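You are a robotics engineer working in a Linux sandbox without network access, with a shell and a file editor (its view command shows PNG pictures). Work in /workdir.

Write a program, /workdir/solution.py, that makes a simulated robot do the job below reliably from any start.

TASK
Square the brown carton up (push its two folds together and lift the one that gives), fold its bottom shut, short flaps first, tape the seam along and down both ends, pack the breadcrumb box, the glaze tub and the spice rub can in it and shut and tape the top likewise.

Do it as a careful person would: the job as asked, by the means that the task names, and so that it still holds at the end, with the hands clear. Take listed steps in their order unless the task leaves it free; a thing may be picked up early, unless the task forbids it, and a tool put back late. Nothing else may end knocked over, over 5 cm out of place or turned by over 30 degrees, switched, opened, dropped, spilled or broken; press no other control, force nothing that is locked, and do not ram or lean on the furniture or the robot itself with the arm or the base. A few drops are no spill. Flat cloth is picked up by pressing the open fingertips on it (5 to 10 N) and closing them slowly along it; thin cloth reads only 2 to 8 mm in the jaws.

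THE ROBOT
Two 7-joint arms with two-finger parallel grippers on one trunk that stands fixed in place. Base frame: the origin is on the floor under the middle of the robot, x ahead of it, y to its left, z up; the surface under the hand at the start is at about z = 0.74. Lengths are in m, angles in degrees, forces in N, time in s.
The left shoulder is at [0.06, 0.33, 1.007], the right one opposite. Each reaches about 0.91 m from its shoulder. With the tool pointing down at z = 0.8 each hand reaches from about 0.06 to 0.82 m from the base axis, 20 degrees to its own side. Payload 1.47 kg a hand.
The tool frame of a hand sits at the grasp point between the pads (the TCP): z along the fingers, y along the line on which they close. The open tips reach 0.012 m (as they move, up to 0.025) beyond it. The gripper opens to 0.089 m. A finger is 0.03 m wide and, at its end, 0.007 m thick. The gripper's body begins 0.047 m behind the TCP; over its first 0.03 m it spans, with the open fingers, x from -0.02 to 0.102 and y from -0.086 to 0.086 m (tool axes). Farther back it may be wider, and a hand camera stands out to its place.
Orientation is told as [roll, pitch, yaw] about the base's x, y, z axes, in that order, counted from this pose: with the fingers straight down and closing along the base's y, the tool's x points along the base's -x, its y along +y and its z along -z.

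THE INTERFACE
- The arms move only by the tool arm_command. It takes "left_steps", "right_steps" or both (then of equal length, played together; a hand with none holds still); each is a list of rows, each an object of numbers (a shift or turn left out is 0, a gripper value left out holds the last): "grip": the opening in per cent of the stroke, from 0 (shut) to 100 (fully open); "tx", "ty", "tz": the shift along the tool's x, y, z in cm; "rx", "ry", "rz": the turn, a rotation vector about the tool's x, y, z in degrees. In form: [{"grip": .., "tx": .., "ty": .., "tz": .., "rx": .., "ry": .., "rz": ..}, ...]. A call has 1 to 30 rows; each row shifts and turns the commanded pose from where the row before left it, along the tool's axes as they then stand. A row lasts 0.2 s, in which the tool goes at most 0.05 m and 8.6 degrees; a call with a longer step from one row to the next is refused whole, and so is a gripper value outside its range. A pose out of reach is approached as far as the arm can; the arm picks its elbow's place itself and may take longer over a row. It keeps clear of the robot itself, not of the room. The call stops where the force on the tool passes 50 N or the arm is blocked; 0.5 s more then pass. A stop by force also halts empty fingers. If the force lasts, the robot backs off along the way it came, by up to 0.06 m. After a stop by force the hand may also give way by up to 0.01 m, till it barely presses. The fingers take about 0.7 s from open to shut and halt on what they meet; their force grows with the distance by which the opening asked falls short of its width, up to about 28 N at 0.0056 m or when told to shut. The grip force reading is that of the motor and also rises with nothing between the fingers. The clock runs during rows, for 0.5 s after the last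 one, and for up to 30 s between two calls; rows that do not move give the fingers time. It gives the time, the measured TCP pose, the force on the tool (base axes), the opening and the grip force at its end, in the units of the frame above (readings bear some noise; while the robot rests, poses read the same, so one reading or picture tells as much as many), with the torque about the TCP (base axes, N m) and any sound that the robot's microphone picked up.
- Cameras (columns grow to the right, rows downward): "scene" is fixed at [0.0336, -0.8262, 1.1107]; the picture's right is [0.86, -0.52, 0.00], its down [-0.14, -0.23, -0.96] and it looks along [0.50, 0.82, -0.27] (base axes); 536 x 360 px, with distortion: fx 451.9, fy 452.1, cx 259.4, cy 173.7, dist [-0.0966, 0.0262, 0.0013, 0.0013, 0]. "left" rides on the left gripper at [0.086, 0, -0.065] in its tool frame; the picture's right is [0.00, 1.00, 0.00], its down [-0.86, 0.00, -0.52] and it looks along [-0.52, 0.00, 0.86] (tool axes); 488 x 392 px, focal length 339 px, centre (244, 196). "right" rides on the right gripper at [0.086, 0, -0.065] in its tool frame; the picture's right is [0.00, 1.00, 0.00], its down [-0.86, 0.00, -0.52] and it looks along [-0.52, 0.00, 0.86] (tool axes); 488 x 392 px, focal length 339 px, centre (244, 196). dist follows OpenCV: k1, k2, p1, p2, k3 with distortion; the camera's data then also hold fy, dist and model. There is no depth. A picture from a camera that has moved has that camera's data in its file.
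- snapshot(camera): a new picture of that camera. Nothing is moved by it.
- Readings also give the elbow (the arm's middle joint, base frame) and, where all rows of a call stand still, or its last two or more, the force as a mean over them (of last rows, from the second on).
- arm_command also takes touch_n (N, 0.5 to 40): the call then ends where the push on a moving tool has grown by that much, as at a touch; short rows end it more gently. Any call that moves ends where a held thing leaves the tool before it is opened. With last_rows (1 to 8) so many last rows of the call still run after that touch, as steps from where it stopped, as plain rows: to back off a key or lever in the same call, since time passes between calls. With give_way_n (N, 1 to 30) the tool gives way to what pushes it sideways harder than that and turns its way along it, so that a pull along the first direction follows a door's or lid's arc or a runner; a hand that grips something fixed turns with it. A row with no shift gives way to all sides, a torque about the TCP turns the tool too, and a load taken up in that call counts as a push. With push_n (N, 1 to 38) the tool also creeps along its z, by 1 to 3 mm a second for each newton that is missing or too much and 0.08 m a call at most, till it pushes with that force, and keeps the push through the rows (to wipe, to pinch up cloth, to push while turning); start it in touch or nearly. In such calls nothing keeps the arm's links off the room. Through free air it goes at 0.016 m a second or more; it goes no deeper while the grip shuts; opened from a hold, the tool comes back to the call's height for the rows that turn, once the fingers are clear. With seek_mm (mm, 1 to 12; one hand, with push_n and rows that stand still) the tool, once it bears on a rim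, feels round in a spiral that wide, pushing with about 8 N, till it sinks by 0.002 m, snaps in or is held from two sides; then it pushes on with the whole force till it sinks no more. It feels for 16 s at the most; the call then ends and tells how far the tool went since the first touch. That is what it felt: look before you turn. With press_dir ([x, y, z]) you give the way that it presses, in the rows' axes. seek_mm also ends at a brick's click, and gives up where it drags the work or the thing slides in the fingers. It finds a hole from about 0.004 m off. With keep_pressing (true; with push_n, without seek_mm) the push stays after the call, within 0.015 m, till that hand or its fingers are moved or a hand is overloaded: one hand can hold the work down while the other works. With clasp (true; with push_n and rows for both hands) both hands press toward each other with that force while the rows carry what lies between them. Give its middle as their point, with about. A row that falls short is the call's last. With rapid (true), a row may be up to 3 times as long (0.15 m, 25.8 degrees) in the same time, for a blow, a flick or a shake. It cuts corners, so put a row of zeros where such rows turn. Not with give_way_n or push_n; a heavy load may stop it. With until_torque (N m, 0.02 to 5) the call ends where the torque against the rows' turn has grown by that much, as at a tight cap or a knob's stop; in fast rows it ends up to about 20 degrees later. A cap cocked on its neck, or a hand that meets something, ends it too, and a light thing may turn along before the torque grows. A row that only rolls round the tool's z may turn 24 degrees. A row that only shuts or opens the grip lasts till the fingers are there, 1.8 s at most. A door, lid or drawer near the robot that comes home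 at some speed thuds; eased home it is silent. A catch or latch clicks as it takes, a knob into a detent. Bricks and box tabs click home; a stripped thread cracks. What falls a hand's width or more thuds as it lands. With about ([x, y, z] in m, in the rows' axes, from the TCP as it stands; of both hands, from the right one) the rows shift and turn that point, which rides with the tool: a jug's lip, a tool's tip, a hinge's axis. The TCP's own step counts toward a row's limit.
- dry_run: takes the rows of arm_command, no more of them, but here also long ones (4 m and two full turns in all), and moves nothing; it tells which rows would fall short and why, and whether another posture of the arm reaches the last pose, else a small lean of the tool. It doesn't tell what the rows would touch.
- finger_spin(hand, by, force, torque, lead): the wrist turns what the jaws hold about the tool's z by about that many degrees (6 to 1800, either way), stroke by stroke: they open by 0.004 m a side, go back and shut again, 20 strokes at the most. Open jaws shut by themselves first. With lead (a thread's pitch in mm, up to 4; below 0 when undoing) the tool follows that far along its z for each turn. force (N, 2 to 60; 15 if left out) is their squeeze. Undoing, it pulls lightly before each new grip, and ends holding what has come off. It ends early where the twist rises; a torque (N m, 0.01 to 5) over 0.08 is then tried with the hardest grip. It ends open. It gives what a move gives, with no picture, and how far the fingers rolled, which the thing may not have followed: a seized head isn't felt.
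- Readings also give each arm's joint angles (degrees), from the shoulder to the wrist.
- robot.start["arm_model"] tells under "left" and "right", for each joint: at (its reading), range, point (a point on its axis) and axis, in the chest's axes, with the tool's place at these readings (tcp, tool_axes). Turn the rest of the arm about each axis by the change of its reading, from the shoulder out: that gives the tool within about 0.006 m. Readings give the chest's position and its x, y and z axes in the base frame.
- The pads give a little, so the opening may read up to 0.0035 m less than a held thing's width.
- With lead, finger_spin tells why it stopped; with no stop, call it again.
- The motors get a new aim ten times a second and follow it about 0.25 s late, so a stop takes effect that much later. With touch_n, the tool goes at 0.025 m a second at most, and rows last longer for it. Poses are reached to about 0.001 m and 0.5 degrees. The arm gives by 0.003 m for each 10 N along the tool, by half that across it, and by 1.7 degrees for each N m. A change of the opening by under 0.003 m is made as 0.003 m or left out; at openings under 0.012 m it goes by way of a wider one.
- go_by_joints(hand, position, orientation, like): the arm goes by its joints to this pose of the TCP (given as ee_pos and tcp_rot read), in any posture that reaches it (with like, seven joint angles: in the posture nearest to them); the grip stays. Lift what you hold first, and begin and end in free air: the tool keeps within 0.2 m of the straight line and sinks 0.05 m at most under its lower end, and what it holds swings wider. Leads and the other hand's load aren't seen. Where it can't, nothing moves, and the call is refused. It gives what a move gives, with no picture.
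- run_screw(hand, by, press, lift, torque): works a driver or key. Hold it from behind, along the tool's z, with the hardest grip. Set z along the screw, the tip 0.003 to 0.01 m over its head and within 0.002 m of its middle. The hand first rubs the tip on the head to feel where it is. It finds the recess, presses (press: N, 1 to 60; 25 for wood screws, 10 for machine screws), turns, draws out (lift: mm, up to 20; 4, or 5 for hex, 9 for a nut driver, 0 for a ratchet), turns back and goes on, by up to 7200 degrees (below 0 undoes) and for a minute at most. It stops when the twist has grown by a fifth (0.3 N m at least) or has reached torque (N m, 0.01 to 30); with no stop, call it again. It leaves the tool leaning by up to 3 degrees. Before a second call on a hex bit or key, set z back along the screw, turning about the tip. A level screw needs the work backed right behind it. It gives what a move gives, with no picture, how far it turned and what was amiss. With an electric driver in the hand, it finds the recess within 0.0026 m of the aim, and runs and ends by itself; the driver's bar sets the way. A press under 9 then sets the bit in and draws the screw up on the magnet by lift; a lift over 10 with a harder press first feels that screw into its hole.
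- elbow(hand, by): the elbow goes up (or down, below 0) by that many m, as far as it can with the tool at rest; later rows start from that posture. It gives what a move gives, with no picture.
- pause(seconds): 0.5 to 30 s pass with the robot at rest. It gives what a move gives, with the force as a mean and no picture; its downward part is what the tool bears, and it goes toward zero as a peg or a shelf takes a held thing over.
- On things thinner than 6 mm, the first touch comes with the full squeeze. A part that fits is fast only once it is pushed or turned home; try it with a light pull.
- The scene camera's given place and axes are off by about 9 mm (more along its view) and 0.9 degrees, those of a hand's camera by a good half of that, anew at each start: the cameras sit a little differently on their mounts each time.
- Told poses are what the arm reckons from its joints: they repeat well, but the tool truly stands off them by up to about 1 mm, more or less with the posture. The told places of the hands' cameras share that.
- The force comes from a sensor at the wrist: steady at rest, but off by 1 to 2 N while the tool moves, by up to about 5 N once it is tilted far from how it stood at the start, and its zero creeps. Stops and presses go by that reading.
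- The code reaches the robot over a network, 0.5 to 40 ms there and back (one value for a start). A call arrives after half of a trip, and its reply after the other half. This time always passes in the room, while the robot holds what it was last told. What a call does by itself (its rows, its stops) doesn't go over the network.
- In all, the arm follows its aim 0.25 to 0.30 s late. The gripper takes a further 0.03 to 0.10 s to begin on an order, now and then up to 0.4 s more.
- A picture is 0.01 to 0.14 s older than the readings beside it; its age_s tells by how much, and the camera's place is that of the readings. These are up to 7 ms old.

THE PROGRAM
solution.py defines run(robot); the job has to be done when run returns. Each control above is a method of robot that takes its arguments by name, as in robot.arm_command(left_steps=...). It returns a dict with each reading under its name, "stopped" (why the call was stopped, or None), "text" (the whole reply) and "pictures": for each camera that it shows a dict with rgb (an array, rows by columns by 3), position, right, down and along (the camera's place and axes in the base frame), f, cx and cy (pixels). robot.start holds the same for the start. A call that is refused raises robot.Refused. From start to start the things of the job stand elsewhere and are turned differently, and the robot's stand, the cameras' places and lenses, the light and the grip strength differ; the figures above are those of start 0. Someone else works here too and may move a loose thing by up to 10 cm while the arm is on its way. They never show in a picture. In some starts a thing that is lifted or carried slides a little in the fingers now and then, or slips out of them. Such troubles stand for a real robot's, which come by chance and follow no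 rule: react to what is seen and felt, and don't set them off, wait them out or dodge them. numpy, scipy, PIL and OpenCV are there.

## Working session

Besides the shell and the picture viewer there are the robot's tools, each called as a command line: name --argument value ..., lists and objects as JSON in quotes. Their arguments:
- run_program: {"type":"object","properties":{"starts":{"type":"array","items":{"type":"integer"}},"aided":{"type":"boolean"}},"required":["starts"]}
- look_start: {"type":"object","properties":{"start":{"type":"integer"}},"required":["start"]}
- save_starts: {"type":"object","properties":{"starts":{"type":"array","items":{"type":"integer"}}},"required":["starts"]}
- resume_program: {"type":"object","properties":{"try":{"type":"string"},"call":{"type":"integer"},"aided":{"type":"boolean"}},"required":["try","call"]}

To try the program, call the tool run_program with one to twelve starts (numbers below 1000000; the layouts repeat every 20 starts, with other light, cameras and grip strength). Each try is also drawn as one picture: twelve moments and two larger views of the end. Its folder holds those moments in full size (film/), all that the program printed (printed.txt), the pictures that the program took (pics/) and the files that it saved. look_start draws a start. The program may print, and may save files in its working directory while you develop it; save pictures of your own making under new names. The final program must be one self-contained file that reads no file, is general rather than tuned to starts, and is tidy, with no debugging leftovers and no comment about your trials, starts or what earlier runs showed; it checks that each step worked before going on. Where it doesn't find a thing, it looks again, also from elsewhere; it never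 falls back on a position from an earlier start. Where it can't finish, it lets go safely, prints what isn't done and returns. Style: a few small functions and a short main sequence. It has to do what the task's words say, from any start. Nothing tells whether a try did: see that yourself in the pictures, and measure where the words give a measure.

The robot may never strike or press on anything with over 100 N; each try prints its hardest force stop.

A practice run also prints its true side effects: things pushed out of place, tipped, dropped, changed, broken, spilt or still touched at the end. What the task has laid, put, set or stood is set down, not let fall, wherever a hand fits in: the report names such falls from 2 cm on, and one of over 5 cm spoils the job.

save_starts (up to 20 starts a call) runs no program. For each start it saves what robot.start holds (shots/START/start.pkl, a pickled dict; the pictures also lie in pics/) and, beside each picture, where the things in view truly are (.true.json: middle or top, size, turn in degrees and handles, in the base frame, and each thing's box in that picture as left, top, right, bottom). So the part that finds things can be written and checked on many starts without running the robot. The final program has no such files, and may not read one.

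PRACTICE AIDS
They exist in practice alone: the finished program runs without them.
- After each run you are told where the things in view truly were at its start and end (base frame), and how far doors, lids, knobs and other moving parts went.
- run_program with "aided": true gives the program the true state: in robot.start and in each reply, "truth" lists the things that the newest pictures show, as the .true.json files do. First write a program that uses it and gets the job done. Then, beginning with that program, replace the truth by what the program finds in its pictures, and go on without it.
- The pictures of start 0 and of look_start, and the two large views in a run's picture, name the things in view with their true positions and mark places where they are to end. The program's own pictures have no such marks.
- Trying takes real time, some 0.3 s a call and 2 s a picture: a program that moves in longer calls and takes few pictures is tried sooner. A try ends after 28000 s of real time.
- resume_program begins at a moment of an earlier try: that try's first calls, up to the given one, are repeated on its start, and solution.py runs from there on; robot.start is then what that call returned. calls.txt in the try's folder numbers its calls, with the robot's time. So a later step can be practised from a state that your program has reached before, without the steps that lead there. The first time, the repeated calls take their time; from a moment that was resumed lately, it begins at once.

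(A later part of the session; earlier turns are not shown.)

```bash
cd /workdir && wc -l src/*.py && cat src/7_steps.py
```

```text
   90 src/1_base.py
  282 src/2_arms.py
   99 src/3_camera.py
  191 src/4_vision.py
  166 src/5_scene.py
  199 src/6_paths.py
  455 src/7_steps.py
   22 src/8_main.py
 1504 total

# ---------------------------------------------------------------- steps

LYING = carton_shape(OPEN, OPEN, TABLE + HALF_WIDE, turn(X, 90))
ON_END = carton_shape(OPEN, SHUT, TABLE + HALF_LONG, np.column_stack([Z, -X, -Y]))


class End(NamedTuple):
    """One end of the carton while it is uppermost."""
    name: str
    lower: tuple        # the flaps at the other end
    height: float       # of the walls' middle
    peak: float         # how far its short flaps can be bent
    leftmost: float     # y of the place where it is taped, on a narrow table

    def shape(self, short=0, long=0):
        return carton_shape((short, long), self.lower, self.height)

    @property
    def top(self):
        return self.height + LONG_HINGE + CARD / 2

    @property
    def clear(self):
        """A height at which the fingers pass over its upright flaps."""
        return self.top + 0.125


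BOTTOM = End("bottom", OPEN, ON_FLAPS, 137, -0.07)
TOP = End("top", SHUT, ON_BOTTOM, 128, -0.02)
SET, ROOF, SPREAD = 75, 50, -22     # where flaps spring back to: folded short, folded long and spread long ones


def make_room(scene):
    """Slides the flat carton on the table if something stands too near one of its folds."""
    def plan(place):
        moves = sorted(itertools.product(np.arange(-0.08, 0.05, 0.02), (-0.02, 0, 0.02), range(-16, 17, 8)),
                       key=lambda move: np.linalg.norm(np.multiply(move, (1, 1, 0.003))))
        wanted = [(u, v, -0.005) for u in np.linspace(-0.18, 0.18, 7) for v in np.linspace(-0.126, 0.126, 7)]
        goal = scene.roomiest([Place(*np.add(place, move)) for move in moves],
                              wanted + [(u, v, 0.034) for u in (-0.181, 0.181) for v in (-0.015, 0.015)])
        return {hand: [Pose(spot.point(-0.1 * SIDE[hand], z=TABLE + TIP + 0.02), frame(-Z, spot.across))
                       for spot in (place, goal)] for hand in HANDS}

    hands, (start, goal) = scene.hands, plan(scene.places[CARTON])["left"]
    if np.linalg.norm(goal.p - start.p) < 0.001:
        return
    paths = plan(scene.approach(CARTON, plan, TABLE + 0.12, grip=0))
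    for hand in HANDS:
        hands.press(hand, -Z, 5, 0.022)
    hands.move({hand: [path[1].at_height(hands.aim[hand].p[2])] for hand, path in paths.items()}, step=0.008)
    scene.find(FLAT)


def pinch(hands, poses_at, gaps, way, newtons):
    """Narrows the gap between the hands and the carton until they press on it from both sides."""
    free = hands.force("right") - hands.force("left")
    for gap in gaps:
        hands.move(poses_at(gap), step=0.005)
        force = (hands.force("right") - hands.force("left") - free) @ way / 2
        if force > newtons:
            break
    if force < 2:
        raise Trouble("the carton was not felt between the hands")
    return gap


def square(scene):
    """Pinches the flat carton between its folds, opens it and bends it till it stays square."""
    hands, end = scene.hands, scene.squaring_spot()

    def beside(place, gap=0.007):
        return by_hand([pinch_poses(place, 0, 0, gap)])

    def plan(place):
        return {hand: beside(place)[hand] + path + [path[-1].at_height(TABLE + 0.21)]
                for hand, path in squaring_paths(place, end, 0.007).items()}

    make_room(scene)
    start = scene.approach(CARTON, plan, TABLE + 0.12, grip=0)
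    pinch(hands, lambda gap: beside(start, gap), np.arange(0.002, -0.0045, -0.001), start.along, 6)
    paths = squaring_paths(start, end, 0)
    with scene.making(LYING):
        hands.move(part(paths, 0, -20), step=0.02)
        hands.wait(5)
        hands.move(part(paths, -20), step=0.02)
        hands.move({"left": [hands.aim["left"].moved(-end.along * 0.02)],
                    "right": [hands.aim["right"].moved(end.along * 0.03 + Z * 0.015)]}, step=0.006)
        scene.places[CARTON] = end


def tumble(scene, wanted, facing, goal, half_width, heights, pitches):
    """Clasps the carton between both hands, which face it turned by an angle, and tips its near end up."""
    hands = scene.hands

    def paths(place, gap):
        start = place._replace(heading=place.heading + facing)
        motions, z = tipping(start, goal, heights, 0.02), max(heights[0], TABLE + 0.1)
        return {hand: carried(motions, clasp_grasp(start, hand, half_width + gap, z, pitch))
                for hand, pitch in zip(HANDS, pitches)}

    def plan(place):
        wide, tight = paths(place, 0.027), paths(place, 0)
        return {hand: [path[0], *tight[hand], path[-1], path[-1].at_height(heights[1] + 0.13)]
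                for hand, path in wide.items()}

    place = scene.approach(CARTON, plan, heights[0] + 0.13, grip=55)
    hands.move(part(paths(place, 0.009), 0, 1), step=0.006)
    gap = pinch(hands, lambda gap: part(paths(place, gap), 0, 1), (0.006, *np.arange(0.003, -0.007, -0.0015)),
                toward(X, Y, place.heading + facing), 2)
    with scene.making(wanted):
        hands.move(part(paths(place, gap), 1), step=0.03, clasp=True, push_n=5)
        hands.move(part(paths(place, 0.027), -1), step=0.008)
        scene.places[CARTON] = goal


def stand_up(scene):
    tumble(scene, BOTTOM.shape(), 0, scene.folding_spot(), HALF_LONG, (TABLE + HALF_WIDE, ON_FLAPS), (40, 40))


def lay_over(scene):
    spot = scene.taping_spot(BOTTOM.leftmost)
    goal = Place(spot.x + 0.04, np.clip(spot.y - 0.025, -0.15, -0.11), -90)
    tumble(scene, ON_END, 90, goal, HALF_WIDE, (ON_FLAPS, TABLE + HALF_LONG), (24, 42))


def carry(scene, plan, height, wanted, goal):
    """Takes the carton by a flap at the first pose of a planned path and sets it down at the last."""
    hands = scene.hands
    path = plan(scene.approach(CARTON, lambda place: {"right": [backed(plan(place)[0], 0.06)] + plan(place)}, height, 40))
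    hands.move({"right": path[:1]}, step=0.015)
    hands.take("right", 0.0005, 0.008)
    with scene.making(wanted):
        hands.move({"right": path[:-1]}, step=0.025)
        hands.move({"right": path[-1:]}, step=0.006)
        hands.release("right", 0.033)
        hands.move({"right": [backed(hands.aim["right"], 0.05)]}, step=0.025)
        scene.places[CARTON] = goal


def open_upward(scene):
    """Stands the carton on its bottom by one long flap."""
    goal = scene.folding_spot()

    def plan(place):
        motions = tipping(place, goal._replace(heading=goal.heading - 90), (TABLE + HALF_LONG, ON_BOTTOM), 0.02)
        spot = place.point(CARD / 2 - HALF_WIDE, -0.112, TABLE + HALF_LONG + 0.025)
        return carried(motions, Pose(spot, frame(toward(-Z, place.across, 43), Z)))

    carry(scene, plan, TABLE + 0.26, TOP.shape(), goal)


def swivel(scene, end, goal):
    """Turns and shifts the standing carton to a place by its far long flap, unless it is there."""
    def plan(place):
        spots = [Place(*(place + np.subtract(goal, place) * k)) for k in np.linspace(0, 1, 12)]
        poses = [Pose(spot.point(0, HALF_WIDE - CARD / 2, end.top + 0.06), frame(-Z, -spot.along)) for spot in spots]
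        return poses[:1] + [pose.moved(Z * 0.008) for pose in poses] + poses[-1:]

    for _ in range(ATTEMPTS):
        scene.places[CARTON] = scene.places[CARTON].facing(-130)
        if scene.places[CARTON].distance(goal) < 0.035:
            return
        carry(scene, plan, end.clear, scene.shapes[CARTON], goal)
    raise Trouble("the carton does not come to its place")


def bend(hands, paths, seconds):
    """Bends flaps along paths, holds them while their creases set and lets them spring back."""
    hands.move(part(paths, 0, 1))
    free = {hand: hands.force(hand) for hand in HANDS}
    hands.move(paths, step=0.02)
    felt = min(np.linalg.norm(hands.force(hand) - free[hand]) for hand in HANDS)
    hands.wait(seconds)
    hands.move({hand: path[::-1][:len(path) * 2 // 3 + 1] for hand, path in paths.items()}, step=0.02)
    if felt < 1.5:
        raise Trouble("a flap was not felt")


def spread_long_flaps(scene):
    """Bends the top's long flaps outward to let a hand in, while a finger backs the opposite wall."""
    def paths(place, hand):
        return {**backing_paths(place, TOP.height), hand: long_flap_paths(place, TOP.height, 20, -50, 25, -1)[hand]}

    def plan(place):
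        return {hand: paths(place, "left")[hand] + paths(place, "right")[hand] for hand in HANDS}

    swivel(scene, TOP, scene.folding_spot())
    place = scene.approach(CARTON, plan, TOP.clear, grip=0)
    for hand in HANDS:
        bend(scene.hands, paths(place, hand), 2)
    scene.find(TOP.shape(0, SPREAD))


def raise_long_flaps(scene):
    def plan(place):
        return long_flap_paths(place, TOP.height, SPREAD - 20, 7, 20)

    bend(scene.hands, plan(scene.approach(CARTON, plan, TOP.clear, grip=0)), 2)
    scene.shapes[CARTON] = TOP.shape()


def fold_short_flaps(scene, end):
    """Folds both at once, so that the carton stays put."""
    def plan(place):
        return flap_paths(place.along, place.point(z=end.height + SHORT_HINGE), HALF_LONG, -20, end.peak, 22)

    swivel(scene, end, scene.folding_spot())
    paths = plan(scene.approach(CARTON, plan, end.clear, grip=0))
    with scene.making(end.shape(SET)):
        bend(scene.hands, paths, 3)


def turn_seam(scene, end):
    swivel(scene, end, scene.taping_spot(end.leftmost))


def fold_long_flaps(scene, end):
    """Folds the left long flap while the right hand keeps the short ones down, then the right one."""
    hands = scene.hands

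    def plan(place):
        hold = Pose(place.point(0, 0.03, end.height + SHORT_HINGE), frame(-Z, place.across))
        left, right = (edge_flap_path(place, end.height, hand, range(0, 89, 4)) for hand in HANDS)
        return {"left": [left[0].moved(Z * 0.02)] + left,
                "right": [hold.moved(Z * 0.04), hold, hold.at_height(end.clear), right[0].at_height(end.clear)] + right}

    left, right = plan(scene.approach(CARTON, plan, end.clear, grip={"left": 0, "right": 100})).values()
    with scene.making(end.shape(SET, ROOF)):
        free = hands.force("left")
        hands.move({"left": left[1:2], "right": right[1:2]}, step=0.008)
        hands.move({"left": left[1:18]}, step=0.015)
        hands.move({"right": right[2:3]})
        hands.move({"right": [right[3], right[4].moved(Z * 0.01)]}, grip=0)
        hands.move({"left": left[18:]}, step=0.015)
        hands.press("left", -Z, 10, 0.02, free)
        hands.move({"right": right[4:]}, step=0.015)
        hands.wait(3)


# ---------------------------------------------------------------- packing

def hand_fits(scene, grasp):
    """Tells whether the open fingers keep clear of the other things at a grasp, and the gripper of the carton."""
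    carton = scene.places[CARTON]
    fingers = grasp.p + block((-FINGER, FINGER), (-0.045, 0.045), [0]) @ grasp.R.T
    body = np.vstack([block((-0.022, 0.022), (-0.078, 0.078), [-0.055]), block([0.105], (-0.03, 0.03), [-0.07]),
                      block([-0.04], (-0.03, 0.03), [-0.14])]) @ grasp.R.T + grasp.p - carton.point()
    beside = (np.abs(body @ carton.along) > HALF_LONG + 0.008) | (np.abs(body @ carton.across) > HALF_WIDE + 0.04)
    return beside.all() and all(scene.room(vec(*point[:2], 0)) > 0.003 for point in fingers)


def packing_choice(scene, good, along, cameras):
    """The hand and the headings of its camera, at the good and in the carton, that strain the arm least."""
    carton, seen = scene.places[CARTON], scene.places[good.name]
    least, best = np.inf, None
    for hand, ahead in (("left", -45), ("right", 45)):
        headings = ahead + np.array([0, -45, 45, -90, 90, -135, 135])
        if good is BOX:
            headings = {round(seen.facing(heading).heading) for heading in headings}
        for heading, camera in itertools.product(headings, cameras):
            goal = Place(*carton.point(along)[:2], ahead + (carton.heading + camera - ahead + 180) % 360 - 180)
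            path = packing_path(good, seen, heading, goal)
            if least > 1.5 and hand_fits(scene, path[0]):
                effort = scene.hands.effort(hand, [path[1]] + path) + 3 * (hand == "right")
                if effort < least:
                    least, best = effort, (hand, heading, goal)
    return best


def pull_carton_from(scene, good):
    """Draws the carton by its right short flap away from a good that has come to lie too near it."""
    carton = scene.places[CARTON]
    way = np.sign((carton.point() - scene.places[good.name].point()) @ carton.along)
    goal = Place(*carton.point(0.06 * way)[:2], -90)

    def plan(place):
        return [Pose(spot.point(HALF_LONG - CARD / 2, 0, TOP.top + 0.055), frame(-Z, spot.across))
                for spot in (place, goal, goal)]

    carry(scene, plan, TOP.clear, scene.shapes[CARTON], goal)


def put_in(scene, good, hand, heading, goal):
    """Takes a good and lowers it into the carton by feel, or takes it back if it does not go in."""
    def plan(place):
        return {hand: packing_path(good, place, place.facing(heading).heading if good is BOX else heading, goal)}

    hands = scene.hands
    _, *high, low, _ = plan(scene.approach(good.name, plan, TABLE + 0.13, grip=85))[hand]
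    hands.take(hand, 0.044, 0.058)
    hands.move({hand: high}, step=0.035)
    hands.move({hand: [low]}, step=0.008, touch_n=3.5)
    if hands.aim[hand].p[2] > low.p[2] + 0.06:
        hands.move({hand: high[::-1]}, step=0.035)
        raise Trouble("the way into the carton is barred")
    hands.release(hand, 0.005)
    hands.shift(hand, Z * 0.02, step=0.007)
    hands.move({hand: high[-1:]}, step=0.03, grip=45)


def seen_inside(scene, good):
    """Tells whether a look from above shows a good's colour in the carton."""
    carton = scene.places[CARTON]
    floor = [[carton.point(u, v, TABLE + 0.04) for u in np.arange(-0.1, 0.1, 0.004)]
             for v in np.arange(-0.07, 0.07, 0.004)]
    views = scene.views_from({"left": [((carton.x, carton.y + 0.05, 1.22), carton[:2], -80)]})
    return any(np.sum(view.sample(colour_map(view, good.colour), floor) > 0.5) > 25 for view in views)


def pack(scene, good, along, cameras):
    """Sets a good into the carton at a spot along it, with the hand's camera at one of some angles to that way."""
    choice = packing_choice(scene, good, along, cameras)
    if choice is None:
        pull_carton_from(scene, good)
        raise Trouble(f"there was no room to take the {good.name}")
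    with scene.making(scene.shapes[CARTON]):
        put_in(scene, good, *choice)
    if not seen_inside(scene, good):
        scene.find(good)
        raise Trouble(f"the {good.name} is not in the carton")
    del scene.places[good.name]


# ---------------------------------------------------------------- taping

RIPS = {"up": 2, "half": 2, "on": 5, "down": 2}     # at least so often the tape is heard on each stretch


def hold_seam(scene, end):
    """Presses the long flaps shut with the left hand and tells where that leaves the seam."""
    def plan(place):
        return {"left": [seam_pose(place, end.top + 0.07)] + seam_path(place, end.top)}

    hands = scene.hands
    place = scene.approach(CARTON, plan, end.top + 0.1, grip=80)
    free = hands.force("left")
    hands.move({"left": [seam_pose(place, end.top + 0.008)]}, step=0.01)
    hands.press("left", -Z, 16, 0.02, free)
    hands.holding_down.add("left")
    place, contrast = seam_line(scene.view("left"), place, end.top)
    if contrast < 0.03:
        raise Trouble("the long flaps do not meet")
    scene.places[CARTON] = place
    return place


def steady_carton(hands, place, end):
    """Moves the left hand from the seam to the edge of the top, where the tape gun passes it."""
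    steady = steadying_pose(place, end.top)
    hands.move({"left": seam_path(place, end.top)[1:]}, step=0.03)
    hands.swing("left", [steady.moved(vec(0, 0.15, 0.08)), steady])
    hands.move({"left": [steady.moved(Z * 0.04), steady.moved(Z * 0.005)]}, step=0.025, grip=60)
    hands.press("left", -Z, 14, 0.025)


def take_gun(scene, way):
    """Takes hold of the tape gun in a posture that suits its way and the way back."""
    def plan(gun):
        return {"right": gun_lift(gun) + way + gun_lift(scene.gun_home or gun)[::-1]}

    gun = scene.approach(GUN.name, plan, TABLE + 0.15, grip=50)
    scene.hands.take("right", 0.017, 0.027)
    scene.gun_home = scene.gun_home or gun


def lay_gun_down(scene, way):
    hands, home = scene.hands, gun_lift(scene.gun_home)[::-1]
    hands.move({"right": [*way, home[0], home[1].moved(Z * 0.03)]}, step=0.035)
    hands.move({"right": [*home[1:], home[-1].moved(-Z * 0.01)]}, touch_n=12)
    hands.release("right", 0.023)
    scene.places[GUN.name], scene.gun_home = scene.gun_home, None


def put_gun_back(scene):
    """Finds the tape gun if it was lost on its way, and takes it back to its place."""
    if scene.gun_home:
        scene.find(GUN)
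        take_gun(scene, [])
        lay_gun_down(scene, gun_lift(scene.places[GUN.name]))


def bring_gun(scene, place, end):
    """Brings the gun behind the carton; gives its way from there, corrected for how it sits in the fingers."""
    hands, legs = scene.hands, taping_legs(place, end.top)
    take_gun(scene, sum(legs.values(), []))
    view, tool = scene.view("right"), hands.pose("right")
    hands.move({"right": gun_lift(scene.places[GUN.name]) + legs["come"][:-1]}, step=0.035)
    sag = gun_sag(view, scene.view("right"), tool)
    if abs(sag) > 10:
        lay_gun_down(scene, legs["come"][:1])
        raise Trouble("the tape gun slid in the fingers")
    return taping_legs(place, end.top, sag)


def run_gun(scene, place, end, legs):
    """Rolls the gun up the far wall, along the seam and down the near wall, listening for the tape."""
    hands = scene.hands
    hands.move({"right": legs["come"][1:]}, step=0.02)
    free = hands.force("right")
    try:
        for name, push in (("up", place.along), ("half", -Z), ("on", -Z), ("down", -place.along)):
            if name == "on":
                steady_carton(hands, place, end)
            hands.heard.clear()
            hands.press("right", push, 6.5, 0.04, free, give=0.001 if push[2] == 0 else 0.0004)
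            depth = (hands.aim["right"].p - legs[name][0].p) @ push
            hands.move({"right": [pose.moved(push * depth) for pose in legs[name][1:]]}, step=0.005)
            if hands.heard["rip"] < RIPS[name]:
                raise Trouble("the tape did not come off the roll")
        scene.taped.add(end.name)
    finally:
        if "right" in hands.carrying:
            hands.shift("right", -push * 0.035, step=0.01)
            roller = hands.aim["right"].p + hands.aim["right"].R @ ROLLER
            lay_gun_down(scene, [hands.aim["right"].moved(Z * (end.top + 0.07 - roller[2])), legs["leave"][-1]])


def tape(scene, end):
    """Holds the long flaps shut with the left hand while the right one tapes them."""
    hands = scene.hands
    if end.name in scene.taped:
        return
    put_gun_back(scene)
    place = hold_seam(scene, end)
    with scene.making(end.shape(*SHUT)):
        run_gun(scene, place, end, bring_gun(scene, place, end))
        hands.shift("left", Z * 0.05 - place.across * 0.03)
        hands.holding_down.clear()
    if end.name not in scene.taped:
        raise Trouble(f"the tape on the {end.name} is not whole")


# ---------------------------------------------------------------- the job

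JOB = [("look over the table", Scene.survey),
       ("square the carton", square),
       ("stand it bottom up", stand_up),
       ("fold the bottom's short flaps", fold_short_flaps, BOTTOM),
       ("turn the bottom's seam to the tape gun", turn_seam, BOTTOM),
       ("fold the bottom's long flaps", fold_long_flaps, BOTTOM),
       ("tape the bottom", tape, BOTTOM),
       ("put the tape gun back", put_gun_back),
       ("lay the carton over", lay_over),
       ("stand it top up", open_upward),
       ("spread the top's long flaps", spread_long_flaps),
       ("pack the breadcrumb box", pack, BOX, 0, (90, -90)),
       ("pack the glaze tub", pack, TUB, 0.066, (180,)),
       ("pack the spice rub can", pack, CAN, -0.066, (0,)),
       ("raise the top's long flaps", raise_long_flaps),
       ("fold the top's short flaps", fold_short_flaps, TOP),
       ("turn the top's seam to the tape gun", turn_seam, TOP),
       ("fold the top's long flaps", fold_long_flaps, TOP),
       ("tape the top", tape, TOP),
       ("put the tape gun back", put_gun_back)]
```

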